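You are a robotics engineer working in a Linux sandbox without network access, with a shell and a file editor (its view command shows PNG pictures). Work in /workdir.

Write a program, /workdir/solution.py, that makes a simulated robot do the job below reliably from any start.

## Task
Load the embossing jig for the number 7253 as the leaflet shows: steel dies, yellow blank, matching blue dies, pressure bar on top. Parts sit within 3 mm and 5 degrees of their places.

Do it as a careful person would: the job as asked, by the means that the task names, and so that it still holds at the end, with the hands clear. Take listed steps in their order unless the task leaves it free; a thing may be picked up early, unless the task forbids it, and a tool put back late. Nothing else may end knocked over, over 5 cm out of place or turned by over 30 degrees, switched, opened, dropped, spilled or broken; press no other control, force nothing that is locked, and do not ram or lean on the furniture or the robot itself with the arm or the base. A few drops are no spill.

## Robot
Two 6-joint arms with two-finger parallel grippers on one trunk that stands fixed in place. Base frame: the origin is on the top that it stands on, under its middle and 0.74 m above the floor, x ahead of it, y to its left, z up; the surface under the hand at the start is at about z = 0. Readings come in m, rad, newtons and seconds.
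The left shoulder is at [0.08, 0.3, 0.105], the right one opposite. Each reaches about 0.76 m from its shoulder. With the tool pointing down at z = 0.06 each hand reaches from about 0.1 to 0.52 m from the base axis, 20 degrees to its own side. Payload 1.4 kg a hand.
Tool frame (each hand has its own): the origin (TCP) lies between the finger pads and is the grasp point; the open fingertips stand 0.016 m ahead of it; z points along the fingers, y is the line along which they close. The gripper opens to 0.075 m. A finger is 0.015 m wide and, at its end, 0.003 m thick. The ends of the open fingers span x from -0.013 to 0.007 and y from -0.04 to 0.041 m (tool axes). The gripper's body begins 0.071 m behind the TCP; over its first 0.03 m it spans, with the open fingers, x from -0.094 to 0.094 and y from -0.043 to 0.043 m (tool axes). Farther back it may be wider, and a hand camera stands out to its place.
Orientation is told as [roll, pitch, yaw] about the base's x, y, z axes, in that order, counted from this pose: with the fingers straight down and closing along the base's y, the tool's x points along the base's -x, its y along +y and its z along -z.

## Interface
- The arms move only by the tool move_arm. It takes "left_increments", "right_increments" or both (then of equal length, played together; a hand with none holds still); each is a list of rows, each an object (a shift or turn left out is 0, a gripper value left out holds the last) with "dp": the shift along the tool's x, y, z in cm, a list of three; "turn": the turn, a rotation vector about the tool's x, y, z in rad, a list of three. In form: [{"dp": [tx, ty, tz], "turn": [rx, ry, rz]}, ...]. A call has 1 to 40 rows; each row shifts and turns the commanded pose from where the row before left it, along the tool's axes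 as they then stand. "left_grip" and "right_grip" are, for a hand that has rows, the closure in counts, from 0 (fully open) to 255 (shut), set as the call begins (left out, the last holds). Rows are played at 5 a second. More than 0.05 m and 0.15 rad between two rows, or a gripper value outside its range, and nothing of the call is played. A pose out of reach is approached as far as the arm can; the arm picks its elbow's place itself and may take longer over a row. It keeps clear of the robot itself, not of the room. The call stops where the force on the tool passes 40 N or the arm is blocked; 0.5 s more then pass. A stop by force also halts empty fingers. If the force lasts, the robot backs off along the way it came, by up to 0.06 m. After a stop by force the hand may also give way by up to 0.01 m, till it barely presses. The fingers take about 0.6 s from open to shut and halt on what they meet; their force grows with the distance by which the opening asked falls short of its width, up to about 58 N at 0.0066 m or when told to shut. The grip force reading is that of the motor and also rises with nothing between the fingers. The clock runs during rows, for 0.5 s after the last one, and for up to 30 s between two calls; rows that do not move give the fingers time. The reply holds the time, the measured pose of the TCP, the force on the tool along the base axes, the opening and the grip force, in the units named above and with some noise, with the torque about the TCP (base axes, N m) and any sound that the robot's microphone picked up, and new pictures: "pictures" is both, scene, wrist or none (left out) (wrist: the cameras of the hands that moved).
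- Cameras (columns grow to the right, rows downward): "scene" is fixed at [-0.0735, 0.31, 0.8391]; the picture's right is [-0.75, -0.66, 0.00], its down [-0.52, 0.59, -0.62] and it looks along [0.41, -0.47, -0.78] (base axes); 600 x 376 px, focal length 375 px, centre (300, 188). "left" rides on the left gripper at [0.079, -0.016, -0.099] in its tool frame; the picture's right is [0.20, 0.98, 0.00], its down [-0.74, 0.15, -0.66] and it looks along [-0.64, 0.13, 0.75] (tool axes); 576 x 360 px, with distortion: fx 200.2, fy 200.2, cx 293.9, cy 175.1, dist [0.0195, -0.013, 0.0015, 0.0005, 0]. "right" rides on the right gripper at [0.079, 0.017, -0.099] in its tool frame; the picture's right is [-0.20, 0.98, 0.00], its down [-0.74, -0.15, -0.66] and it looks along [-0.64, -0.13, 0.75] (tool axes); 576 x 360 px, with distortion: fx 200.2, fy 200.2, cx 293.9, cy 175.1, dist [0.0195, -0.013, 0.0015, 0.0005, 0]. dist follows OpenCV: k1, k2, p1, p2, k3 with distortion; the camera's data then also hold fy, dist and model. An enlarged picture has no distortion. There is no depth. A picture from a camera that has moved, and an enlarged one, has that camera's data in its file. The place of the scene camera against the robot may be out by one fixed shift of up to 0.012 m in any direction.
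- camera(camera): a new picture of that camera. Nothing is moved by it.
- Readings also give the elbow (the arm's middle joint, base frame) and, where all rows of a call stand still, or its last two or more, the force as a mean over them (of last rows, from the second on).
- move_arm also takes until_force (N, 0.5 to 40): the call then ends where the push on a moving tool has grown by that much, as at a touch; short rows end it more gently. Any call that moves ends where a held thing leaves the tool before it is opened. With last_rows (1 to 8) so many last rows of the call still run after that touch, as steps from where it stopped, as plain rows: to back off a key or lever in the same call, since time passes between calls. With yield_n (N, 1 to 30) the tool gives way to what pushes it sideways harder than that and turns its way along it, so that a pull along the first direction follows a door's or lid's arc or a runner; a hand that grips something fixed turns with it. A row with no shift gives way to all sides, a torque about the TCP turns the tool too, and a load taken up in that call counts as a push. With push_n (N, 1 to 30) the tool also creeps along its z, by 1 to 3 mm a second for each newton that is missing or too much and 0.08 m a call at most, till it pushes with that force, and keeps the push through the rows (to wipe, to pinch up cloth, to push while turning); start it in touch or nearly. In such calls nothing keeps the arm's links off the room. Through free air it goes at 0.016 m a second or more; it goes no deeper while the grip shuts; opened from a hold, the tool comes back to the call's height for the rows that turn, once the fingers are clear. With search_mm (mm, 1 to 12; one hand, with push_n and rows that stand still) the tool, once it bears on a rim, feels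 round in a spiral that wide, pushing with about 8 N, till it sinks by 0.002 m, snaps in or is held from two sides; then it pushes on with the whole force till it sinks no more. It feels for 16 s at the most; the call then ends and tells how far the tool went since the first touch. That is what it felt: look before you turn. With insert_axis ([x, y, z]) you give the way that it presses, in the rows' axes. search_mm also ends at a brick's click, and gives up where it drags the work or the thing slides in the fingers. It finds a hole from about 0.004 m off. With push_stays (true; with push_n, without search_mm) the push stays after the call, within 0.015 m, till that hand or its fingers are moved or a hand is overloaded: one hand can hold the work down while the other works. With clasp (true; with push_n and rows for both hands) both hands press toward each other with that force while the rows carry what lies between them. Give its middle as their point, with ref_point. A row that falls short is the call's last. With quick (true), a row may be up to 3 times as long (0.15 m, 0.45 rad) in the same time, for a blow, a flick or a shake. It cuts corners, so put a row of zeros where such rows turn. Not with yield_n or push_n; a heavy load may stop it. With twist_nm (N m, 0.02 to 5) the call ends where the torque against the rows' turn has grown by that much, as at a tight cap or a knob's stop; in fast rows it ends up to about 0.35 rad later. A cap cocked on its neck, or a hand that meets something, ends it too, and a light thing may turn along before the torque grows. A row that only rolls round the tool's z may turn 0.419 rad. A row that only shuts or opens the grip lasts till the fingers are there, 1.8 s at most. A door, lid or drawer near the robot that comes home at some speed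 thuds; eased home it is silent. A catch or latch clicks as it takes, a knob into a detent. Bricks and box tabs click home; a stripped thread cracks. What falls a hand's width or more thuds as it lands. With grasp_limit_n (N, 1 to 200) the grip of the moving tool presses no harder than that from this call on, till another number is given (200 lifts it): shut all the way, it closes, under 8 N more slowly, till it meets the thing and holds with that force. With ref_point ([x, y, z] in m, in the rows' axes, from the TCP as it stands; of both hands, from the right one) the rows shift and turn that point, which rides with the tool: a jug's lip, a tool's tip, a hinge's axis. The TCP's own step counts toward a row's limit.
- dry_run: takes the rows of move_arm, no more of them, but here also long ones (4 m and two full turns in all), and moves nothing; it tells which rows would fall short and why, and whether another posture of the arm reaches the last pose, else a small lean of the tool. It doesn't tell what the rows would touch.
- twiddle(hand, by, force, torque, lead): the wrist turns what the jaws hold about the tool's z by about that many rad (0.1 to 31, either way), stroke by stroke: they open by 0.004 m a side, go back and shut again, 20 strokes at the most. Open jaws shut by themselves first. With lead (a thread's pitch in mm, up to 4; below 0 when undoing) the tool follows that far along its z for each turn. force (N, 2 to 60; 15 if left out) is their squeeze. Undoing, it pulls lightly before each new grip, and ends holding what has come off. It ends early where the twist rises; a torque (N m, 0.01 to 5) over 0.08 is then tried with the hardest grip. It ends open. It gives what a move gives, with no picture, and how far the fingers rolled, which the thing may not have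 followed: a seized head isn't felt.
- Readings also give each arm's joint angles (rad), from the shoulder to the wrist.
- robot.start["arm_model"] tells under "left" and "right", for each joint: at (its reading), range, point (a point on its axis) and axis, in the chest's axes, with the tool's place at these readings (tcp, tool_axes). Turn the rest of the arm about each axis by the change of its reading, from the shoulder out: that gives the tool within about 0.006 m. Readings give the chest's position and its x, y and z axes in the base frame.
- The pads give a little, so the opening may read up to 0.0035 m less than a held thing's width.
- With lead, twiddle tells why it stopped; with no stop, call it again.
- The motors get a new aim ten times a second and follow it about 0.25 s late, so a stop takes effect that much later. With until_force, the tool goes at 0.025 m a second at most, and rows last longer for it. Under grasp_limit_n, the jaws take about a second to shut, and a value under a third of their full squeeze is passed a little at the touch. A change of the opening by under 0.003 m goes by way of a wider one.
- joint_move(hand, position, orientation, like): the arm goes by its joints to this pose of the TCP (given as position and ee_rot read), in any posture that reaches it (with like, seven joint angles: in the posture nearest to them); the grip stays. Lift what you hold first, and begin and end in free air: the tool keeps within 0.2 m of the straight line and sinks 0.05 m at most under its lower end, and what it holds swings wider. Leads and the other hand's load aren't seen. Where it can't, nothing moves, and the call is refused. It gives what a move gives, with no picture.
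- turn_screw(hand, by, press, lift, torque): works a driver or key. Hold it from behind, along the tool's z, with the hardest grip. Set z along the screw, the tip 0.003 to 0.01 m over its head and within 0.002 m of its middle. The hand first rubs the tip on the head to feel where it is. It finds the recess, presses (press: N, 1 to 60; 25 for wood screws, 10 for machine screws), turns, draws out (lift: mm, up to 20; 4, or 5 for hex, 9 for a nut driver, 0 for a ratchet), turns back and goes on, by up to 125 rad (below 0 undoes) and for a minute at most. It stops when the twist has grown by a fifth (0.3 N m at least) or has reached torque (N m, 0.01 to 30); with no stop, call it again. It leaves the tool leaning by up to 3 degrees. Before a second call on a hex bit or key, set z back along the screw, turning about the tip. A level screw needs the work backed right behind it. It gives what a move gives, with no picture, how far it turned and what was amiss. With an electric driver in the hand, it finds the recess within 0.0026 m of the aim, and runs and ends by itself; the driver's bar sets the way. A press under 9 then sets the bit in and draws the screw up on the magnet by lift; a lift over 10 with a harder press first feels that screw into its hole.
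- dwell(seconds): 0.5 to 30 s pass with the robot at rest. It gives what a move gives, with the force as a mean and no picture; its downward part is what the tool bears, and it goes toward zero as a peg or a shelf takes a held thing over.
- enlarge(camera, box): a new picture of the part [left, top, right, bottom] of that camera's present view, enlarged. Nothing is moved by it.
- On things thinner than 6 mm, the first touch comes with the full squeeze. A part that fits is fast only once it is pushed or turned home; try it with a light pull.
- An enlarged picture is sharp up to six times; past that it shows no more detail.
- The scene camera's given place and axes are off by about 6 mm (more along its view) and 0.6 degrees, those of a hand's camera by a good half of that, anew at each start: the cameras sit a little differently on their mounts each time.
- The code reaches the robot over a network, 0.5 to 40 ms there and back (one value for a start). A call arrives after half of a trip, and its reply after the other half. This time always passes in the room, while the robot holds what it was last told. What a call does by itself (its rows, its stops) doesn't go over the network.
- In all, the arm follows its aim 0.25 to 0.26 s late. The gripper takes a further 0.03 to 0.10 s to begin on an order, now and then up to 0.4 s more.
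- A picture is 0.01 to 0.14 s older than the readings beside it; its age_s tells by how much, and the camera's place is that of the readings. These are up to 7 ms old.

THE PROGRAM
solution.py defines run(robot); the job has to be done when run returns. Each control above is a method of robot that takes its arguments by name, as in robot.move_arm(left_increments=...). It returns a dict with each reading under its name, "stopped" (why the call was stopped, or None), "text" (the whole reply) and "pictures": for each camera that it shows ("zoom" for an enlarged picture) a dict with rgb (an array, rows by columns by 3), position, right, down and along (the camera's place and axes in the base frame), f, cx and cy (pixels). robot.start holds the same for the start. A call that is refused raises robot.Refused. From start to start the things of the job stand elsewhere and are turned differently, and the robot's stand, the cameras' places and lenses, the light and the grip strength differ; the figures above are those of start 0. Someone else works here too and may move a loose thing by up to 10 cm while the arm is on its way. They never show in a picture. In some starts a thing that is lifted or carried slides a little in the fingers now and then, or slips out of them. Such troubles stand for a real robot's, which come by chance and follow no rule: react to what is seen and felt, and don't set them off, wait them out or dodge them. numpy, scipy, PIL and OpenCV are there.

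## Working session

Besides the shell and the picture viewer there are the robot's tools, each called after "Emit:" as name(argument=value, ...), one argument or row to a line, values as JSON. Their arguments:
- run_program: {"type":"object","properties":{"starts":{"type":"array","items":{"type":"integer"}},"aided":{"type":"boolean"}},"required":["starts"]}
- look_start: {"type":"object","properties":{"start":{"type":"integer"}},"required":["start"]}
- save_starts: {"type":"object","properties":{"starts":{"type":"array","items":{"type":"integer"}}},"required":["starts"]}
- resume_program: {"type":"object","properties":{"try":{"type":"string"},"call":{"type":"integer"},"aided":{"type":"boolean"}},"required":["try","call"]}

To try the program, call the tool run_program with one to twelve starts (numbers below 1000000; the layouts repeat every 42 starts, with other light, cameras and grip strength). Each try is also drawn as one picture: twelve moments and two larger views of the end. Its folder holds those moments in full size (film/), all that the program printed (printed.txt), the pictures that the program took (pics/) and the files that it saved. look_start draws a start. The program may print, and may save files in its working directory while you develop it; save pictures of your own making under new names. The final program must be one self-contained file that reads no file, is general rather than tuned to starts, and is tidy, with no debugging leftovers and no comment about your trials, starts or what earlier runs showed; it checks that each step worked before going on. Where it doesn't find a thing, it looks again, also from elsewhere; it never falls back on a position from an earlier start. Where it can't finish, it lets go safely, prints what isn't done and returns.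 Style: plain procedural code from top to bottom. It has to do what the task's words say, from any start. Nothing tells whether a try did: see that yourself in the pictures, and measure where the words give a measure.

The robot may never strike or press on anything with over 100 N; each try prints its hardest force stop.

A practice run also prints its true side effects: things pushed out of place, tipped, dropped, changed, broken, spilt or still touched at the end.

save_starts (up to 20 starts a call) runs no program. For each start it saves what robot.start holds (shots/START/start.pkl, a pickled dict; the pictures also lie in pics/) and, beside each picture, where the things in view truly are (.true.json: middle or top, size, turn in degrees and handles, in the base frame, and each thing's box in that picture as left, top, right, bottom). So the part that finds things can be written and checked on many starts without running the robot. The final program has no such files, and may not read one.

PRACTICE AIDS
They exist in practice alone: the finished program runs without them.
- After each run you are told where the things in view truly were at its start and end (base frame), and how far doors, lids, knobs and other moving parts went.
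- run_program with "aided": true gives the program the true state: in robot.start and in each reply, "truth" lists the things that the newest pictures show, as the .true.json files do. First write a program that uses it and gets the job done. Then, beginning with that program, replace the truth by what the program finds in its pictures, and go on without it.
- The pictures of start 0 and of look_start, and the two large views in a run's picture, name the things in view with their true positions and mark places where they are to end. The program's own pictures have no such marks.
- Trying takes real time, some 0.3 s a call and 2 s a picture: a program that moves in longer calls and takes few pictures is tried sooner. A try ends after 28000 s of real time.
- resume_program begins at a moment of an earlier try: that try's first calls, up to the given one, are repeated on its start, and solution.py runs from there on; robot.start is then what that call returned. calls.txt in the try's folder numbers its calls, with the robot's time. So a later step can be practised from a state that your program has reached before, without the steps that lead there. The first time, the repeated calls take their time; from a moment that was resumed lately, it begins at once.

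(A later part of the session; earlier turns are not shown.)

Emit:
run_program(
  starts=[70,99,111,112,113,114,115,85,86,87,89,90],
  aided=true,
)

```text
start 70: the program ran to its end; ended at 778 s after 658 calls; force stops 0; side effects: none; picture: runs/050_start70/film.png
truly, at the start (base frame, m): embossing jig middle [0.22, -0.086, 0.036], turned 147.0 degrees; plate blank middle [0.53, 0.077, 0.019], turned -93.0 degrees; pressure bar middle [0.543, -0.29, 0.007], turned -88.0 degrees; steel die middle [0.317, 0.227, 0.008], turned 4.0 degrees; steel die middle [0.169, 0.168, 0.008], turned 60.0 degrees; steel die middle [0.162, 0.076, 0.008], turned -83.0 degrees; steel die middle [0.418, -0.007, 0.008], turned -27.0 degrees; nylon die middle [0.2, -0.265, 0.007], turned -84.0 degrees; nylon die middle [0.456, -0.317, 0.007], turned 101.0 degrees; nylon die middle [0.315, -0.329, 0.007], turned 19.0 degrees; nylon die middle [0.447, -0.103, 0.007], turned 12.0 degrees; reflective tape roll middle [0.61, 0.38, 0.013], turned -180.0 degrees; wooden batten middle [0.53, 0.077, 0.009], turned -93.0 degrees; reflective tape roll middle [0.62, 0.5, 0.013], turned -180.0 degrees; reflective tape roll middle [0.71, 0.33, 0.013], turned 180.0 degrees; embossing leaflet middle [0.674, -0.088, 0.133], turned -90.0 degrees
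truly, at the end (base frame, m): embossing jig middle [0.22, -0.086, 0.036], turned 147.0 degrees; plate blank middle [0.22, -0.085, 0.037], turned -33.0 degrees; pressure bar middle [0.22, -0.086, 0.059], turned -33.0 degrees; steel die middle [0.283, -0.127, 0.029], turned 148.0 degrees; steel die middle [0.241, -0.1, 0.029], turned 148.0 degrees; steel die middle [0.199, -0.073, 0.029], turned 147.0 degrees; steel die middle [0.157, -0.046, 0.029], turned 147.0 degrees; nylon die middle [0.283, -0.127, 0.045], turned 148.0 degrees; nylon die middle [0.241, -0.099, 0.045], turned 147.0 degrees; nylon die middle [0.199, -0.072, 0.045], turned 148.0 degrees; nylon die middle [0.157, -0.045, 0.045], turned 147.0 degrees; printing screen middle [0.405, 0.64, 0.01], turned -87.0 degrees
[352] The fingers have not got down beside the blue 7.
[435] The blue 2 does not lie where it was seen.
[658] The jig is loaded.

start 99: the program ran to its end; ended at 590 s after 539 calls; force stops 0; side effects: none; picture: runs/050_start99/film.png
truly, at the start (base frame, m): embossing jig middle [0.289, -0.162, 0.036], turned -167.0 degrees; plate blank middle [0.538, -0.055, 0.019], turned -88.0 degrees; pressure bar middle [0.467, -0.254, 0.007], turned -90.0 degrees; steel die middle [0.364, 0.197, 0.008], turned -34.0 degrees; steel die middle [0.151, 0.117, 0.008], turned 124.0 degrees; steel die middle [0.198, 0.007, 0.008], turned 32.0 degrees; steel die middle [0.398, -0.028, 0.008], turned 76.0 degrees; nylon die middle [0.52, -0.33, 0.007], turned 164.0 degrees; nylon die middle [0.299, -0.425, 0.007], turned 106.0 degrees; nylon die middle [0.386, -0.52, 0.007], turned -158.0 degrees; nylon die middle [0.332, -0.331, 0.007], turned -140.0 degrees;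 reflective tape roll middle [0.61, 0.33, 0.013], turned -180.0 degrees; reflective tape roll middle [0.62, 0.45, 0.013], turned -180.0 degrees; wooden batten middle [0.538, -0.055, 0.009], turned -88.0 degrees; printing screen middle [0.405, 0.59, 0.01], turned -87.0 degrees; embossing leaflet middle [0.679, -0.13, 0.133], turned -90.0 degrees
truly, at the end (base frame, m): embossing jig middle [0.289, -0.162, 0.036], turned -166.0 degrees; plate blank middle [0.29, -0.162, 0.037], turned -167.0 degrees; pressure bar middle [0.289, -0.162, 0.059], turned -166.0 degrees; steel die middle [0.362, -0.144, 0.029], turned -167.0 degrees; steel die middle [0.314, -0.156, 0.029], turned -167.0 degrees; steel die middle [0.265, -0.168, 0.029], turned -167.0 degrees; steel die middle [0.216, -0.18, 0.029], turned -167.0 degrees; nylon die middle [0.362, -0.145, 0.045], turned -167.0 degrees; nylon die middle [0.313, -0.156, 0.045], turned -167.0 degrees; nylon die middle [0.265, -0.168, 0.045], turned -167.0 degrees; nylon die middle [0.216, -0.18, 0.045], turned -167.0 degrees; printing screen middle [0.405, 0.59, 0.01], turned -87.0 degrees
[539] The jig is loaded.

start 111: the program ran to its end; ended at 957 s after 838 calls; force stops 0; side effects: none; picture: runs/050_start111/film.png
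truly, at the start (base frame, m): embossing jig middle [0.354, 0.247, 0.036], turned -53.0 degrees; plate blank middle [0.537, 0.128, 0.019], turned -140.0 degrees; pressure bar middle [0.302, -0.087, 0.007], turned -150.0 degrees; steel die middle [0.567, 0.329, 0.008], turned 96.0 degrees; steel die middle [0.56, 0.454, 0.008], turned -94.0 degrees; steel die middle [0.483, 0.369, 0.008], turned -163.0 degrees; steel die middle [0.696, 0.326, 0.008], turned 173.0 degrees; nylon die middle [0.175, 0.055, 0.007], turned -136.0 degrees; nylon die middle [0.153, -0.119, 0.007], turned 126.0 degrees; nylon die middle [0.086, -0.07, 0.007], turned 158.0 degrees; nylon die middle [0.264, 0.082, 0.007], turned 48.0 degrees; reflective tape roll middle [0.255, -0.339, 0.013], turned 135.0 degrees; reflective tape roll middle [0.361, -0.375, 0.013], turned 135.0 degrees; reflective tape roll middle [0.449, -0.315, 0.013], turned 135.0 degrees; reflective tape roll middle [0.269, -0.453, 0.013], turned 135.0 degrees; reflective tape roll middle [0.17, -0.41, 0.013], turned 135.0 degrees
truly, at the end (base frame, m): embossing jig middle [0.354, 0.247, 0.036], turned -53.0 degrees; plate blank middle [0.355, 0.247, 0.037], turned 127.0 degrees; pressure bar middle [0.354, 0.247, 0.059], turned 127.0 degrees; steel die middle [0.309, 0.306, 0.029], turned -52.0 degrees; steel die middle [0.339, 0.266, 0.029], turned -53.0 degrees; steel die middle [0.37, 0.227, 0.029], turned -53.0 degrees; steel die middle [0.4, 0.187, 0.029], turned -53.0 degrees; nylon die middle [0.309, 0.306, 0.045], turned -53.0 degrees; nylon die middle [0.339, 0.267, 0.045], turned -52.0 degrees; nylon die middle [0.37, 0.227, 0.045], turned -53.0 degrees; nylon die middle [0.4, 0.187, 0.045], turned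 -53.0 degrees; reflective tape roll middle [0.17, -0.41, 0.013], turned 135.0 degrees; reflective tape roll middle [0.269, -0.453, 0.013], turned 135.0 degrees; reflective tape roll middle [0.255, -0.339, 0.013], turned 135.0 degrees; reflective tape roll middle [0.361, -0.375, 0.013], turned 135.0 degrees; reflective tape roll middle [0.449, -0.315, 0.013], turned 135.0 degrees
[359] The left arm was stopped: stopped in row 11 (left hand): the held thing left the tool; the commanded pose is now the measured one.
[360] The blank has slipped out of the fingers.
[409] The fingers have not got down beside the blank.
[447] The left arm was stopped: stopped in row 3 (left hand): the held thing left the tool; the commanded pose is now the measured one.
[477] The fingers have not got down beside the blank.
[506] The fingers have not got down beside the blank.
[537] The fingers have not got down beside the blank.
[557] The left arm was stopped: stopped in row 23 (left hand): the held thing left the tool; the commanded pose is now the measured one.
[558] The blank has slipped out of the fingers.
[838] The jig is loaded.

start 112: the program ran to its end; ended at 537 s after 403 calls; force stops 0; side effects: none; picture: runs/050_start112/film.png
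truly, at the start (base frame, m): embossing jig middle [0.22, -0.086, 0.036], turned 147.0 degrees; plate blank middle [0.53, 0.077, 0.019], turned -93.0 degrees; pressure bar middle [0.543, -0.29, 0.007], turned -88.0 degrees; steel die middle [0.317, 0.227, 0.008], turned 4.0 degrees; steel die middle [0.169, 0.168, 0.008], turned 60.0 degrees; steel die middle [0.162, 0.076, 0.008], turned -83.0 degrees; steel die middle [0.418, -0.007, 0.008], turned -27.0 degrees; nylon die middle [0.2, -0.265, 0.007], turned -84.0 degrees; nylon die middle [0.456, -0.317, 0.007], turned 101.0 degrees; nylon die middle [0.315, -0.329, 0.007], turned 19.0 degrees; nylon die middle [0.447, -0.103, 0.007], turned 12.0 degrees; reflective tape roll middle [0.61, 0.38, 0.013], turned -180.0 degrees; wooden batten middle [0.53, 0.077, 0.009], turned -93.0 degrees; reflective tape roll middle [0.62, 0.5, 0.013], turned -180.0 degrees; reflective tape roll middle [0.71, 0.33, 0.013], turned 180.0 degrees; embossing leaflet middle [0.674, -0.088, 0.133], turned -90.0 degrees
truly, at the end (base frame, m): embossing jig middle [0.22, -0.086, 0.036], turned 147.0 degrees; plate blank middle [0.22, -0.087, 0.037], turned -33.0 degrees; pressure bar middle [0.543, -0.29, 0.007], turned -88.0 degrees; steel die middle [0.283, -0.127, 0.029], turned 147.0 degrees; steel die middle [0.241, -0.1, 0.029], turned 148.0 degrees; steel die middle [0.199, -0.073, 0.029], turned 147.0 degrees; steel die middle [0.157, -0.046, 0.029], turned 147.0 degrees; nylon die middle [0.191, -0.267, 0.007], turned -99.0 degrees; nylon die middle [0.456, -0.317, 0.007], turned 101.0 degrees; nylon die middle [0.316, -0.319, 0.007], turned 18.0 degrees; nylon die middle [0.447, -0.103, 0.007], turned 12.0 degrees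; printing screen middle [0.405, 0.64, 0.01], turned -87.0 degrees
[339] The fingers have not got down beside the blue 7.
[362] There is no free place for the blue 7.
[364] There is no free place for the blue 7.
[365] There is no free place for the blue 7.
[366] There is no free place for the blue 7.
[367] There is no free place for the blue 7.
[368] There is no free place for the blue 7.
[369] There is no free place for the blue 7.
[370] There is no free place for the blue 7.
[371] There is no free place for the blue 7.
[372] There is no free place for the blue 7.
[373] There is no free place for the blue 7.
[374] There is no free place for the blue 7.
[375] There is no free place for the blue 7.
[376] There is no free place for the blue 7.
[377] There is no free place for the blue 7.
[378] There is no free place for the blue 7.
[379] There is no free place for the blue 7.
[380] There is no free place for the blue 7.
[381] There is no free place for the blue 7.
[382] There is no free place for the blue 7.
[383] There is no free place for the blue 7.
[384] There is no free place for the blue 7.
[385] There is no free place for the blue 7.
[385] There is no free place for the blue 7.
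[403] Not done: blue 7, blue 2, blue 5, blue 3, bar.

start 113: the program ran to its end; ended at 813 s after 717 calls; force stops 0; side effects: none; picture: runs/050_start113/film.png
truly, at the start (base frame, m): embossing jig middle [0.345, -0.03, 0.036], turned -90.0 degrees; plate blank middle [0.5, 0.071, 0.019], turned -92.0 degrees; pressure bar middle [0.525, -0.257, 0.007], turned 94.0 degrees; steel die middle [0.366, 0.264, 0.008], turned 128.0 degrees; steel die middle [0.236, 0.184, 0.008], turned 125.0 degrees; steel die middle [0.524, 0.31, 0.008], turned -22.0 degrees; steel die middle [0.259, 0.292, 0.008], turned -121.0 degrees; nylon die middle [0.152, -0.095, 0.007], turned 159.0 degrees; nylon die middle [0.386, -0.376, 0.007], turned -97.0 degrees; nylon die middle [0.243, -0.169, 0.007], turned -28.0 degrees; nylon die middle [0.235, 0.003, 0.007], turned 17.0 degrees; wooden batten middle [0.5, 0.071, 0.009], turned -92.0 degrees; reflective tape roll middle [0.61, 0.43, 0.013], turned -180.0 degrees; reflective tape roll middle [0.62, -0.46, 0.013], turned 180.0 degrees; reflective tape roll middle [0.71, 0.38, 0.013], turned 180.0 degrees; reflective tape roll middle [0.62, 0.55, 0.013], turned -180.0 degrees
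truly, at the end (base frame, m): embossing jig middle [0.345, -0.03, 0.036], turned -90.0 degrees; plate blank middle [0.345, -0.031, 0.037], turned -91.0 degrees; pressure bar middle [0.345, -0.03, 0.059], turned -90.0 degrees; steel die middle [0.345, 0.045, 0.029], turned -90.0 degrees; steel die middle [0.345, -0.005, 0.029], turned -90.0 degrees; steel die middle [0.345, -0.055, 0.029], turned -90.0 degrees; steel die middle [0.345, -0.105, 0.029], turned -90.0 degrees; nylon die middle [0.345, 0.045, 0.045], turned -90.0 degrees; nylon die middle [0.345, -0.005, 0.045], turned -90.0 degrees; nylon die middle [0.345, -0.055, 0.045], turned -90.0 degrees; nylon die middle [0.345, -0.105, 0.045], turned -90.0 degrees; printing screen middle [0.405, 0.69, 0.01], turned -87.0 degrees
[173] The left arm was stopped: stopped in row 8 (left hand): the held thing left the tool; the commanded pose is now the measured one.
[174] The steel 2 has slipped out of the fingers.
[618] The bar does not lie where it was seen.
[717] The jig is loaded.

start 114: the program ran to its end; ended at 275 s after 174 calls; force stops 0; side effects: none; picture: runs/050_start114/film.png
truly, at the start (base frame, m): embossing jig middle [0.196, -0.115, 0.036], turned 83.0 degrees; plate blank middle [0.517, 0.03, 0.019], turned -89.0 degrees; pressure bar middle [0.437, -0.266, 0.007], turned -76.0 degrees; steel die middle [0.329, 0.073, 0.008], turned -61.0 degrees; steel die middle [0.41, 0.03, 0.008], turned -172.0 degrees; steel die middle [0.451, 0.248, 0.008], turned -97.0 degrees; nylon die middle [0.329, -0.441, 0.007], turned -172.0 degrees; nylon die middle [0.204, -0.36, 0.007], turned -159.0 degrees; nylon die middle [0.327, -0.133, 0.007], turned -6.0 degrees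; nylon die middle [0.322, -0.268, 0.007], turned 87.0 degrees; reflective tape roll middle [0.61, 0.33, 0.013], turned -180.0 degrees; reflective tape roll middle [0.62, 0.45, 0.013], turned -180.0 degrees; wooden batten middle [0.517, 0.03, 0.009], turned -89.0 degrees; printing screen middle [0.405, 0.59, 0.01], turned -87.0 degrees; reflective tape roll middle [0.71, 0.28, 0.013], turned 180.0 degrees; reflective tape roll middle [0.72, 0.4, 0.013], turned -180.0 degrees
truly, at the end (base frame, m): embossing jig middle [0.196, -0.115, 0.036], turned 83.0 degrees; plate blank middle [0.517, 0.03, 0.019], turned -89.0 degrees; pressure bar middle [0.437, -0.266, 0.007], turned -76.0 degrees; steel die middle [0.255, -0.189, 0.022], turned 81.0 degrees; steel die middle [0.41, 0.03, 0.008], turned -172.0 degrees; steel die middle [0.451, 0.248, 0.008], turned -97.0 degrees; nylon die middle [0.329, -0.441, 0.007], turned -172.0 degrees; nylon die middle [0.204, -0.36, 0.007], turned -159.0 degrees; nylon die middle [0.327, -0.133, 0.007], turned -6.0 degrees; nylon die middle [0.322, -0.268, 0.007], turned 87.0 degrees; printing screen middle [0.405, 0.59, 0.01], turned -87.0 degrees
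[134] The right arm has not got to its goal.
[137] The right arm has no clear way.
[138] The right arm has no clear way.
[139] There is no free place for the steel 7.
[140] There is no free place for the steel 7.
[141] There is no free place for the steel 7.
[142] There is no free place for the steel 7.
[143] There is no free place for the steel 7.
[144] There is no free place for the steel 7.
[145] There is no free place for the steel 7.
[146] There is no free place for the steel 7.
[147] There is no free place for the steel 7.
[148] There is no free place for the steel 7.
[149] There is no free place for the steel 7.
[150] There is no free place for the steel 7.
[151] There is no free place for the steel 7.
[152] There is no free place for the steel 7.
[153] There is no free place for the steel 7.
[154] There is no free place for the steel 7.
[155] There is no free place for the steel 7.
[156] There is no free place for the steel 7.
[157] There is no free place for the steel 7.
[158] There is no free place for the steel 7.
[158] There is no free place for the steel 7.
[174] Not done: steel 7, steel 2, steel 5, steel 3, blank, blue 7, blue 2, blue 5, blue 3, bar.

start 115: the program ran to its end; ended at 751 s after 654 calls; force stops 0; side effects: none; picture: runs/050_start115/film.png
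truly, at the start (base frame, m): embossing jig middle [0.261, -0.009, 0.036], turned -153.0 degrees; plate blank middle [0.484, 0.135, 0.019], turned -82.0 degrees; pressure bar middle [0.475, -0.133, 0.007], turned 89.0 degrees; steel die middle [0.535, -0.015, 0.008], turned 153.0 degrees; steel die middle [0.389, 0.177, 0.008], turned -177.0 degrees; steel die middle [0.249, 0.215, 0.008], turned -132.0 degrees; steel die middle [0.278, 0.406, 0.008], turned 75.0 degrees; nylon die middle [0.484, -0.33, 0.007], turned -73.0 degrees; nylon die middle [0.317, -0.215, 0.007], turned -173.0 degrees; nylon die middle [0.532, -0.179, 0.007], turned 21.0 degrees; nylon die middle [0.375, -0.299, 0.007], turned -61.0 degrees; wooden batten middle [0.484, 0.135, 0.009], turned -82.0 degrees; reflective tape roll middle [0.61, 0.43, 0.013], turned -180.0 degrees; reflective tape roll middle [0.62, -0.46, 0.013], turned 180.0 degrees; reflective tape roll middle [0.71, 0.38, 0.013], turned 180.0 degrees; reflective tape roll middle [0.74, -0.305, 0.013], turned 180.0 degrees
truly, at the end (base frame, m): embossing jig middle [0.261, -0.009, 0.036], turned -153.0 degrees; plate blank middle [0.261, -0.008, 0.037], turned 27.0 degrees; pressure bar middle [0.261, -0.009, 0.059], turned 27.0 degrees; steel die middle [0.328, 0.025, 0.029], turned -153.0 degrees; steel die middle [0.283, 0.002, 0.029], turned -153.0 degrees; steel die middle [0.239, -0.021, 0.029], turned -153.0 degrees; steel die middle [0.194, -0.043, 0.029], turned -153.0 degrees; nylon die middle [0.328, 0.025, 0.045], turned -153.0 degrees; nylon die middle [0.283, 0.003, 0.045], turned -153.0 degrees; nylon die middle [0.239, -0.02, 0.045], turned -154.0 degrees; nylon die middle [0.194, -0.043, 0.045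], turned -153.0 degrees; printing screen middle [0.405, 0.69, 0.01], turned -87.0 degrees
[397] The blue 7 does not lie where it was seen.
[599] The right arm was stopped: stopped in row 12 (right hand): the held thing left the tool; the commanded pose is now the measured one.
[600] The bar has slipped out of the fingers.
[654] The jig is loaded.

start 85: the program ran to its end; ended at 653 s after 552 calls; force stops 0; side effects: none; picture: runs/050_start85/film.png
truly, at the start (base frame, m): embossing jig middle [0.324, -0.024, 0.036], turned -109.0 degrees; plate blank middle [0.491, 0.138, 0.019], turned -95.0 degrees; pressure bar middle [0.517, -0.129, 0.007], turned 104.0 degrees; steel die middle [0.263, 0.272, 0.008], turned -29.0 degrees; steel die middle [0.424, 0.293, 0.008], turned -112.0 degrees; steel die middle [0.292, 0.183, 0.008], turned 178.0 degrees; steel die middle [0.138, 0.006, 0.008], turned 43.0 degrees; nylon die middle [0.391, -0.295, 0.007], turned -157.0 degrees; nylon die middle [0.486, -0.36, 0.007], turned 80.0 degrees; nylon die middle [0.436, -0.434, 0.007], turned 43.0 degrees; nylon die middle [0.232, -0.304, 0.007], turned -97.0 degrees; wooden batten middle [0.491, 0.138, 0.009], turned -95.0 degrees; reflective tape roll middle [0.61, 0.43, 0.013], turned -180.0 degrees; reflective tape roll middle [0.71, 0.38, 0.013], turned 180.0 degrees; reflective tape roll middle [0.62, 0.55, 0.013], turned -180.0 degrees; reflective tape roll middle [0.72, -0.41, 0.013], turned 180.0 degrees
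truly, at the end (base frame, m): embossing jig middle [0.324, -0.024, 0.036], turned -109.0 degrees; plate blank middle [0.323, -0.024, 0.037], turned -109.0 degrees; pressure bar middle [0.323, -0.024, 0.059], turned 71.0 degrees; steel die middle [0.348, 0.047, 0.029], turned -109.0 degrees; steel die middle [0.332, -0.001, 0.029], turned -109.0 degrees; steel die middle [0.316, -0.048, 0.029], turned -109.0 degrees; nylon die middle [0.348, 0.047, 0.045], turned -109.0 degrees; nylon die middle [0.332, 0.0, 0.045], turned -109.0 degrees; nylon die middle [0.316, -0.048, 0.045], turned -109.0 degrees; nylon die middle [0.3, -0.095, 0.045], turned -109.0 degrees; printing screen middle [0.405, 0.69, 0.01], turned -87.0 degrees
[552] The jig is loaded.

start 86: the program ran to its end; ended at 790 s after 664 calls; force stops 0; side effects: none; picture: runs/050_start86/film.png
truly, at the start (base frame, m): embossing jig middle [0.345, -0.03, 0.036], turned -90.0 degrees; plate blank middle [0.488, 0.168, 0.019], turned -99.0 degrees; pressure bar middle [0.506, -0.163, 0.007], turned 79.0 degrees; steel die middle [0.214, 0.048, 0.008], turned -68.0 degrees; steel die middle [0.294, 0.262, 0.008], turned 113.0 degrees; steel die middle [0.318, 0.177, 0.008], turned 118.0 degrees; steel die middle [0.174, 0.17, 0.008], turned 170.0 degrees; nylon die middle [0.121, -0.067, 0.007], turned -36.0 degrees; nylon die middle [0.257, -0.323, 0.007], turned 179.0 degrees; nylon die middle [0.293, -0.459, 0.007], turned 149.0 degrees; nylon die middle [0.214, -0.018, 0.007], turned 94.0 degrees; wooden batten middle [0.488, 0.168, 0.009], turned -99.0 degrees; reflective tape roll middle [0.61, 0.43, 0.013], turned -180.0 degrees; reflective tape roll middle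 [0.62, -0.46, 0.013], turned 180.0 degrees; reflective tape roll middle [0.71, 0.38, 0.013], turned 180.0 degrees; reflective tape roll middle [0.62, 0.55, 0.013], turned -180.0 degrees
truly, at the end (base frame, m): embossing jig middle [0.345, -0.03, 0.036], turned -90.0 degrees; plate blank middle [0.344, -0.031, 0.037], turned -90.0 degrees; pressure bar middle [0.345, -0.03, 0.059], turned 90.0 degrees; steel die middle [0.345, 0.045, 0.029], turned -90.0 degrees; steel die middle [0.345, -0.005, 0.029], turned -90.0 degrees; steel die middle [0.345, -0.055, 0.029], turned -90.0 degrees; nylon die middle [0.345, 0.045, 0.045], turned -90.0 degrees; nylon die middle [0.345, -0.005, 0.045], turned -90.0 degrees; nylon die middle [0.345, -0.055, 0.045], turned -90.0 degrees; nylon die middle [0.345, -0.105, 0.045], turned -90.0 degrees; printing screen middle [0.405, 0.69, 0.01], turned -87.0 degrees
[664] The jig is loaded.

start 87: the program ran to its end; ended at 858 s after 694 calls; force stops 0; side effects: none; picture: runs/050_start87/film.png
truly, at the start (base frame, m): embossing jig middle [0.249, -0.062, 0.036], turned -15.0 degrees; plate blank middle [0.453, 0.164, 0.019], turned -97.0 degrees; pressure bar middle [0.448, -0.16, 0.007], turned -89.0 degrees; steel die middle [0.192, 0.083, 0.008], turned -52.0 degrees; steel die middle [0.201, 0.219, 0.008], turned -120.0 degrees; steel die middle [0.357, 0.18, 0.008], turned -15.0 degrees; steel die middle [0.297, 0.29, 0.008], turned 21.0 degrees; nylon die middle [0.493, -0.155, 0.007], turned -175.0 degrees; nylon die middle [0.268, -0.263, 0.007], turned 142.0 degrees; nylon die middle [0.171, -0.211, 0.007], turned 38.0 degrees; nylon die middle [0.352, -0.378, 0.007], turned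 -60.0 degrees; reflective tape roll middle [0.57, -0.41, 0.013], turned 180.0 degrees; reflective tape roll middle [0.56, 0.48, 0.013], turned -180.0 degrees; reflective tape roll middle [0.56, -0.52, 0.013], turned 180.0 degrees; reflective tape roll middle [0.67, -0.36, 0.013], turned 180.0 degrees; reflective tape roll middle [0.69, -0.255, 0.013], turned 180.0 degrees
truly, at the end (base frame, m): embossing jig middle [0.249, -0.062, 0.036], turned -15.0 degrees; plate blank middle [0.249, -0.062, 0.037], turned 165.0 degrees; pressure bar middle [0.249, -0.062, 0.059], turned 165.0 degrees; steel die middle [0.177, -0.042, 0.029], turned -15.0 degrees; steel die middle [0.225, -0.056, 0.029], turned -15.0 degrees; steel die middle [0.273, -0.068, 0.029], turned -15.0 degrees; steel die middle [0.321, -0.082, 0.029], turned -15.0 degrees; nylon die middle [0.177, -0.042, 0.045], turned -16.0 degrees; nylon die middle [0.225, -0.056, 0.045], turned -15.0 degrees; nylon die middle [0.273, -0.068, 0.045], turned -15.0 degrees; nylon die middle [0.322, -0.082, 0.045], turned -15.0 degrees; printing screen middle [0.355, 0.74, 0.01], turned -87.0 degrees
[99] The left arm was stopped: stopped in row 8 (left hand): the held thing left the tool; the commanded pose is now the measured one.
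[100] The steel 7 has slipped out of the fingers.
[333] The left arm was stopped: stopped in row 14 (left hand): the held thing left the tool; the commanded pose is now the measured one.
[334] The blank has slipped out of the fingers.
[547] The blue 5 does not lie where it was seen.
[694] The jig is loaded.

start 89: the program ran to its end; ended at 618 s after 542 calls; force stops 0; side effects: none; picture: runs/050_start89/film.png
truly, at the start (base frame, m): embossing jig middle [0.345, -0.03, 0.036], turned -90.0 degrees; plate blank middle [0.475, 0.113, 0.019], turned -69.0 degrees; pressure bar middle [0.497, -0.144, 0.007], turned -113.0 degrees; steel die middle [0.437, 0.304, 0.008], turned -175.0 degrees; steel die middle [0.34, 0.182, 0.008], turned 144.0 degrees; steel die middle [0.233, 0.022, 0.008], turned 77.0 degrees; steel die middle [0.233, 0.326, 0.008], turned 17.0 degrees; nylon die middle [0.229, -0.054, 0.007], turned -77.0 degrees; nylon die middle [0.4, -0.382, 0.007], turned -38.0 degrees; nylon die middle [0.299, -0.418, 0.007], turned -81.0 degrees; nylon die middle [0.25, -0.158, 0.007], turned 4.0 degrees; wooden batten middle [0.475, 0.113, 0.009], turned -69.0 degrees; reflective tape roll middle [0.61, 0.43, 0.013], turned -180.0 degrees; reflective tape roll middle [0.62, -0.46, 0.013], turned 180.0 degrees; reflective tape roll middle [0.71, 0.38, 0.013], turned 180.0 degrees; reflective tape roll middle [0.62, 0.55, 0.013], turned -180.0 degrees
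truly, at the end (base frame, m): embossing jig middle [0.345, -0.03, 0.036], turned -90.0 degrees; plate blank middle [0.345, -0.031, 0.037], turned -90.0 degrees; pressure bar middle [0.345, -0.03, 0.059], turned -90.0 degrees; steel die middle [0.345, 0.045, 0.029], turned -90.0 degrees; steel die middle [0.345, -0.005, 0.029], turned -90.0 degrees; steel die middle [0.345, -0.055, 0.029], turned -90.0 degrees; nylon die middle [0.345, 0.045, 0.045], turned -90.0 degrees; nylon die middle [0.345, -0.005, 0.045], turned -90.0 degrees; nylon die middle [0.345, -0.055, 0.045], turned -90.0 degrees; nylon die middle [0.345, -0.105, 0.045], turned -90.0 degrees; printing screen middle [0.405, 0.69, 0.01], turned -87.0 degrees
[542] The jig is loaded.

start 90: the program ran to its end; ended at 785 s after 679 calls; force stops 0; side effects: none; picture: runs/050_start90/film.png
truly, at the start (base frame, m): embossing jig middle [0.271, -0.083, 0.036], turned 154.0 degrees; plate blank middle [0.487, 0.033, 0.019], turned -92.0 degrees; pressure bar middle [0.512, -0.273, 0.007], turned -85.0 degrees; steel die middle [0.347, 0.089, 0.008], turned -175.0 degrees; steel die middle [0.141, 0.089, 0.008], turned 46.0 degrees; steel die middle [0.298, 0.28, 0.008], turned 104.0 degrees; nylon die middle [0.204, -0.464, 0.007], turned 49.0 degrees; nylon die middle [0.349, -0.34, 0.007], turned -156.0 degrees; nylon die middle [0.421, -0.477, 0.007], turned -93.0 degrees; nylon die middle [0.259, -0.358, 0.007], turned 101.0 degrees; reflective tape roll middle [0.61, 0.33, 0.013], turned -180.0 degrees; reflective tape roll middle [0.62, 0.45, 0.013], turned -180.0 degrees; wooden batten middle [0.487, 0.033, 0.009], turned -92.0 degrees; printing screen middle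 [0.405, 0.59, 0.01], turned -87.0 degrees; embossing leaflet middle [0.674, -0.108, 0.133], turned -92.0 degrees; reflective tape roll middle [0.71, 0.28, 0.013], turned 180.0 degrees
truly, at the end (base frame, m): embossing jig middle [0.271, -0.083, 0.036], turned 154.0 degrees; plate blank middle [0.272, -0.084, 0.037], turned -26.0 degrees; pressure bar middle [0.271, -0.083, 0.059], turned -26.0 degrees; steel die middle [0.339, -0.116, 0.029], turned 154.0 degrees; steel die middle [0.294, -0.094, 0.029], turned 154.0 degrees; steel die middle [0.249, -0.072, 0.029], turned 154.0 degrees; steel die middle [0.203, -0.05, 0.029], turned 154.0 degrees; nylon die middle [0.338, -0.116, 0.045], turned 154.0 degrees; nylon die middle [0.293, -0.094, 0.045], turned 154.0 degrees; nylon die middle [0.249, -0.072, 0.045], turned 154.0 degrees; nylon die middle [0.204, -0.05, 0.045], turned 154.0 degrees; printing screen middle [0.405, 0.59, 0.01], turned -87.0 degrees
[127] The right arm was stopped: stopped in row 12 (right hand): the held thing left the tool; the commanded pose is now the measured one.
[128] The steel 7 has slipped out of the fingers.
[679] The jig is loaded.
```

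```bash
cd /workdir/dev; grep -v "no free place" ../runs/050_start112/dbg.txt | tail -22 | cut -c1-230; echo; grep -v "no free place" ../runs/050_start114/dbg.txt | tail -32 | cut -c1-230
```

```text
[366  659]  held [-6.  -0.3 20.2] n [ 58.   0. -81.] True w31.0
[367  664]  held [-6.  -0.3 20.2] n [ 58.  -0. -82.] True w31.0
[368  668]  held [-6.  -0.3 20.2] n [ 58.   0. -81.] True w31.0
[369  673]  held [-6.  -0.3 20.2] n [ 58.   0. -81.] True w31.0
[370  678]  held [-6.  -0.3 20.2] n [ 58.   0. -82.] True w31.0
[371  683]  held [-6.  -0.3 20.2] n [ 58.   0. -82.] True w31.0
[372  687]  held [-6.  -0.3 20.2] n [ 58.   0. -82.] True w31.0
[373  692]  held [-6.  -0.3 20.2] n [ 58.   0. -82.] True w31.0
[374  698]  held [-6.  -0.3 20.2] n [ 58.   0. -82.] True w31.0
[375  702]  held [-6.  -0.3 20.3] n [ 58.   0. -82.] True w31.0
[376  707]  held [-6.  -0.3 20.2] n [ 58.   0. -82.] True w31.0
[377  712]  held [-6.  -0.3 20.2] n [ 58.   0. -82.] True w31.0
[378  717]  held [-6.  -0.3 20.2] n [ 58.   0. -82.] True w31.0
[379  722]  held [-6.  -0.3 20.2] n [ 58.   0. -82.] True w31.0
[380  728]  held [-6.  -0.3 20.3] n [ 58.   0. -82.] True w31.0
[381  733]  held [-6.  -0.3 20.2] n [ 58.   0. -82.] True w31.0
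[382  738]  held [-6.  -0.3 20.3] n [ 58.   0. -82.] True w31.0
[383  743]  held [-6.  -0.3 20.2] n [ 58.   0. -82.] True w31.0
[384  749]  held [-6.  -0.3 20.3] n [ 58.   0. -81.] True w31.0
[385  753]  held [-6.  -0.3 20.3] n [ 58.  -0. -82.] True w31.0
[403  785] !! Not done: blue 7, blue 2, blue 5, blue 3, bar.
[403  785] end

[124  281]  sight [325.9  59.9   0.2] r[-0. -0.] y-119.8 TRUE[324 60 z0 y-119 t0] tool [-1.2 -1.4 39.1] q0.99
[128  284]  sight [326.3  59.7   1. ] r[-0. -0.] y-119.8 TRUE[324 60 z0 y-119 t0] tool [ 1.1 -1.1 19.6] q0.87
[131  291]  held [-5.7 -0.  18.9] n [ 36.  -0. -93.] True w31.2
[132  292]  anchor right  [ 3.8  2.3 18.2] [-0.2 -0.9 -0.6  0.5 -0.3  0.1] travel
[134  313] !! The right arm has not got to its goal.
[135  314]  anchor right  [-51.8  -0.2  10.1] [ 0.7  0.5  2.   6.1  3.7 -0.7] lift
[137  318]  held [-6.  -0.2 19.2] n [ 36.   0. -93.] True w31.2
[137  318] !! The right arm has no clear way.
[138  320]  held [-6.  -0.2 19.2] n [ 36.   0. -93.] True w31.2
[138  320] !! The right arm has no clear way.
[139  322]  held [-6.  -0.2 19.3] n [ 36.   0. -93.] True w31.2
[140  327]  held [-6.  -0.2 19.3] n [ 36.   0. -93.] True w31.2
[141  333]  held [-6.  -0.2 19.2] n [ 36.   0. -93.] True w31.2
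[142  338]  held [-6.  -0.2 19.3] n [ 36.   0. -93.] True w31.2
[143  344]  held [-6.  -0.2 19.3] n [ 36.   0. -93.] True w31.2
[144  350]  held [-6.  -0.2 19.2] n [ 36.  -0. -93.] True w31.2
[145  355]  held [-6.  -0.2 19.3] n [ 36.  -0. -93.] True w31.2
[146  361]  held [-6.  -0.2 19.2] n [ 36.  -0. -93.] True w31.2
[147  368]  held [-6.  -0.2 19.3] n [ 36.   0. -93.] True w31.2
[148  374]  held [-6.  -0.2 19.2] n [ 36.  -0. -93.] True w31.2
[149  380]  held [-6.  -0.2 19.3] n [ 36.  -0. -93.] True w31.2
[150  383]  held [-6.  -0.2 19.2] n [ 36.  -0. -93.] True w31.2
[151  387]  held [-6.  -0.2 19.3] n [ 36.  -0. -93.] True w31.2
[152  391]  held [-6.  -0.2 19.2] n [ 36.   0. -93.] True w31.2
[153  394]  held [-6.  -0.2 19.2] n [ 36.  -0. -93.] True w31.2
[154  398]  held [-6.  -0.2 19.3] n [ 36.  -0. -93.] True w31.2
[155  404]  held [-6.  -0.2 19.2] n [ 36.  -0. -93.] True w31.2
[156  408]  held [-6.  -0.2 19.2] n [ 36.  -0. -93.] True w31.2
[157  412]  held [-6.  -0.2 19.3] n [ 36.  -0. -93.] True w31.2
[158  416]  held [-6.  -0.2 19.3] n [ 36.   0. -93.] True w31.2
[174  449] !! Not done: steel 7, steel 2, steel 5, steel 3, blank, blue 7, blue 2, blue 5, blue 3, bar.
[174  449] end
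```

```bash
cd /workdir/dev; grep -n "LOAD blue 7" -A14 ../runs/050_start112/dbg.txt | cut -c1-200; echo; grep -n "thing jig\|LOAD\|GRASP\|aside\|dry\|calib" ../runs/050_start114/dbg.txt | cut -c1-200; cat aa2.py; python3 aa2.py 050 114 128 176; python3 aa2.py 050 112 355 404
```

```text
83:[318  589] === LOAD blue 7 call 318
84-[321  597] GRASP blue 7 right cost 5.4 span 32 z-axis [ -8.6 -57.4 -81.5] at [ 198.8 -264.4    0. ] r[-0.  0.] y-84.3
85-[323  602]  sight [ 197.8 -265.8    1.4] r[-0. -0.] y-83.6 TRUE[200 -265 z0 y-84 t0] tool [ 1.1  4.8 57.6] q0.99
86-[329  607]  sight [ 197.7 -265.6    1.4] r[-0. -0.] y-83.5 TRUE[200 -265 z0 y-84 t0] tool [ 1.1  2.8 36.5] q0.94
87-[334  611]  sight [ 197.7 -265.6    1. ] r[-0. -0.] y-83.7 TRUE[200 -265 z0 y-84 t0] tool [ 1.1  3.5 23.6] q0.93
88-[337  614]  sight [ 197.6 -265.5    0.9] r[-0. -0.] y-83.8 TRUE[200 -265 z0 y-84 t0] tool [ 0.9  3.6 23.3] q0.96
89-[339  616]  sight [ 197.5 -265.7    0.6] r[-0. -0.] y-83.8 TRUE[200 -265 z0 y-84 t0] tool [ 0.9  3.6 23.3] q0.92
90-[339  616] !! The fingers have not got down beside the blue 7.
91-[340  617]  anchor right  [ -2.   -0.5 -15.7] [ 0.   1.9  0.8 -2.7 -0.1  0. ] lift
92-[342  620] GRASP blue 7 right cost 5.9 span 32 z-axis [-14.8 -55.4 -81.9] at [ 197.5 -265.7    0.6] r[-0. -0.] y-83.8
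93-[344  623]  sight [ 197.8 -266.1    1. ] r[-0. -0.] y-83.7 TRUE[200 -265 z0 y-84 t0] tool [ 0.7  0.9 58.4] q0.99
94-[350  627]  sight [ 197.6 -265.6    1. ] r[-0. -0.] y-83.7 TRUE[200 -265 z0 y-84 t0] tool [ 1.3  4.1 36.9] q0.91
95-[355  631]  sight [ 197.7 -265.9    0.9] r[-0. -0.] y-83.6 TRUE[200 -265 z0 y-84 t0] tool [ 0.3  3.8 20.3] q0.93
96-[357  633]  sight [ 197.7 -266.     0.8] r[-0. -0.] y-83.5 TRUE[200 -265 z0 y-84 t0] tool [ 0.3  3.8 20.3] q0.93
97-[359  635]  sight [ 197.7 -265.9    0.7] r[-0. -0.] y-83.5 TRUE[200 -265 z0 y-84 t0] tool [ 0.4  3.7 20.2] q0.91

3:[ 27   83] calib left [ 0.2  0.2  1.   2.4 -0.   0.   0.8 -0.2] [13.7 -1.7 -1.2] [ 205.4 -117.6    6.2] r[0.2 0. ] y83.6
4:[ 41  125] calib right [-0.2 -0.2 -0.  -4.2 -0.4  1.4  0.9 -0.2] [-16.4   2.5   0. ] [ 197.  -116.8    5.4] r[-0.3  0.3] y82.8
7:[ 76  201]   thing jig [ 197.  -116.8    5.4] r[-0.3  0.3] y82.8
17:[ 76  201] === LOAD steel 7 call 76
18:[ 78  205] GRASP steel 7 left cost 0.0 span 32 z-axis [   0.    0. -100.] at [324.4  82.4   0. ] r[ 0. -0.] y-61.6
26:[111  258]  aside
27:[114  266] GRASP steel 7 right cost 1.0 span 32 z-axis [  0.   34.2 -94. ] at [319.6  59.7   0. ] r[-0. -0.] y-120.0
from ld import *
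import sys
L=pickle.load(open('../runs/%s_start%s/log.pkl'%tuple(sys.argv[1:3]),'rb'))
d,c=pickle.load(open('../runs/%s_start%s/state_end.pkl'%tuple(sys.argv[1:3]),'rb'))
for k,e in L:
    if k=='move' and int(sys.argv[3])<=e['id']<=int(sys.argv[4]): print(e['id'],e['by'],e['hand'],e['rows'],'w %.1f'%(1000*e['w']),e['F'],'at',1000*true_pose(d['model'],e['hand'],e['q'])[:3,3],'cmd-at',1000*(forward(e['hand'],e['cmd'])-forward(e['hand'],e['q']))[:3,3])
129 pick right 5 w 31.2 [0.2, 0.5, 0.0] at [324.7  59.5  20.5] cmd-at [ 1.5 -0.3  3.8]
130 lift right 8 w 31.2 [0.0, 0.5, -2.9] at [323.3  58.7  36.7] cmd-at [ 3.8  2.3 18.2]
134 travel right 50 w 31.2 [11.7, -1.5, 7.6] at [ 240.4 -192.1   79. ] cmd-at [-51.8  -0.2  10.1]
136 lift right 8 w 31.2 [0.8, -0.4, -3.7] at [ 242.3 -192.4  115.4] cmd-at [-1.   1.3  7.7]
159 sink right 5 w 31.2 [0.4, -0.3, -2.0] at [ 241.9 -191.9  108.6] cmd-at [-2.1 -0.1 -0.7]
160 sink right 5 w 31.2 [-0.4, -0.5, -2.2] at [ 242.1 -192.6  100.8] cmd-at [-2.2 -0.   0.2]
161 sink right 5 w 31.2 [-0.5, 0.8, -1.4] at [ 241.5 -192.8   94.1] cmd-at [-1.7  0.2 -0.9]
162 sink right 5 w 31.2 [-0.1, -0.3, -2.3] at [ 242.6 -192.2   87.2] cmd-at [-2.8 -0.3 -0.7]
163 sink right 5 w 31.2 [0.5, -0.8, -1.9] at [ 242.4 -191.5   80.7] cmd-at [-2.7 -1.  -1.1]
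164 sink right 5 w 31.2 [0.7, -0.5, -1.3] at [ 244.  -191.5   74.2] cmd-at [-4.1 -1.1 -0.8]
165 sink right 5 w 31.2 [1.0, 1.7, -1.8] at [ 246.1 -192.2   67. ] cmd-at [-6.2 -0.5 -0.2]
166 sink right 5 w 31.2 [-0.3, -0.7, -1.5] at [ 245.9 -190.9   58.6] cmd-at [-6.3 -1.1  1. ]
167 sink right 5 w 31.2 [1.7, 0.0, -0.4] at [ 246.4 -191.8   51.4] cmd-at [-6.7 -0.8 -0.2]
168 sink right 6 w 31.2 [4.1, 0.6, 8.1] at [ 247.1 -191.    50.3] cmd-at [-7.5 -1.2 -6.2]
169 sink right 7 w 31.2 [4.5, 0.0, 10.4] at [ 247.9 -191.    48.9] cmd-at [ -8.2  -1.4 -10.8]
170 let_go right 2 w 31.2 [0.8, -0.2, 1.2] at [ 246.8 -190.7   49.7] cmd-at [-1.8 -0.1 -0.9]
171 let_go right 5 w 46.7 [0.3, -0.3, 0.2] at [ 246.8 -191.    49.6] cmd-at [-1.8  0.1 -0.8]
172 lift right 8 w 46.7 [-0.7, 0.4, -0.5] at [ 244.8 -192.1   86.6] cmd-at [2.3 2.4 4.3]
173 travel right 12 w 46.7 [-0.1, 0.0, -1.4] at [ 224.1 -220.   231.5] cmd-at [-2.4  0.1  2.4]
174 swing_to right 14 w 75.3 [0.5, 0.8, -0.9] at [ 127.4 -467.6  231.4] cmd-at [ 1.1 -1.3  0.2]
356 lower right 2 w 59.0 [1.7, 0.7, 3.2] at [ 201.5 -265.9   21.1] cmd-at [-1.5 -1.  -5.5]
358 lower right 2 w 59.0 [0.8, 1.2, 5.0] at [ 201.4 -265.8   21. ] cmd-at [-1.6 -1.5 -6.6]
360 pick right 5 w 31.0 [1.3, 1.2, 4.2] at [ 200.  -267.8   20.8] cmd-at [-0.2  0.5 -6.4]
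361 lift right 8 w 31.0 [-0.6, -0.3, -0.7] at [ 202.8 -267.6   41.8] cmd-at [ 0.8 -1.2  4.2]
363 lift right 11 w 31.0 [2.3, 0.2, 0.7] at [ 203.9 -268.4  100.2] cmd-at [-3.9 -0.6  1.9]
386 sink right 5 w 30.9 [0.7, 0.4, 0.3] at [ 203.2 -268.6   94.1] cmd-at [-2.  -0.6 -3. ]
387 sink right 5 w 30.9 [0.4, -0.7, 0.1] at [ 202.4 -268.1   87.3] cmd-at [-1.3 -0.9 -2.4]
388 sink right 5 w 30.9 [0.8, 0.3, 0.3] at [ 202.8 -268.2   81.1] cmd-at [-1.7 -1.2 -2.8]
389 sink right 5 w 30.9 [0.1, -0.2, 0.0] at [ 202.5 -268.5   74.1] cmd-at [-1.4 -1.1 -2. ]
390 sink right 5 w 30.9 [0.4, 0.7, 0.4] at [ 202.3 -268.3   68. ] cmd-at [-1.3 -1.2 -2.9]
391 sink right 5 w 30.9 [-0.7, 0.6, -0.4] at [ 202.  -268.7   61.5] cmd-at [-1.1 -0.8 -2.5]
392 sink right 5 w 30.9 [0.3, -0.7, 1.3] at [ 201.5 -268.4   54.9] cmd-at [-0.8 -0.8 -2.4]
393 sink right 5 w 30.9 [0.1, -0.5, 0.0] at [ 202.5 -268.    48.8] cmd-at [-1.9 -1.2 -2.9]
394 sink right 5 w 30.9 [0.7, -0.4, 0.5] at [ 202.2 -268.4   41.9] cmd-at [-1.6 -1.  -2. ]
395 sink right 5 w 30.9 [0.3, -0.2, 0.5] at [ 202.4 -268.4   34.6] cmd-at [-1.8 -0.7 -1.5]
396 sink right 5 w 30.9 [1.1, 0.0, -0.1] at [ 202.4 -268.3   27.4] cmd-at [-2.  -0.7 -1.6]
397 sink right 5 w 30.9 [1.4, 0.4, 4.4] at [ 200.2 -268.6   26.6] cmd-at [ 0.2 -0.2 -7.9]
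398 sink right 7 w 30.9 [1.2, 0.3, 5.5] at [ 195.1 -268.    25.7] cmd-at [  5.2  -0.8 -12.8]
399 let_go right 2 w 30.9 [0.6, 1.3, 0.7] at [ 194.  -267.8   26.5] cmd-at [-2.4 -0.6 -1.9]
400 let_go right 5 w 46.6 [-0.5, 0.2, 1.0] at [ 194.  -267.7   26.4] cmd-at [-2.4 -0.7 -1.8]
401 lift right 8 w 46.6 [-0.7, 0.2, -0.5] at [ 193.9 -267.6   61.4] cmd-at [ 1.2 -0.3  3.1]
402 travel right 17 w 46.6 [-0.4, -0.8, -0.9] at [ 234.2 -283.2  227.6] cmd-at [-0.4 -1.5  3. ]
403 swing_to right 12 w 74.9 [-0.1, -1.1, 0.8] at [ 135.  -453.8  225.6] cmd-at [ 0.  -2.5 -1.2]
```

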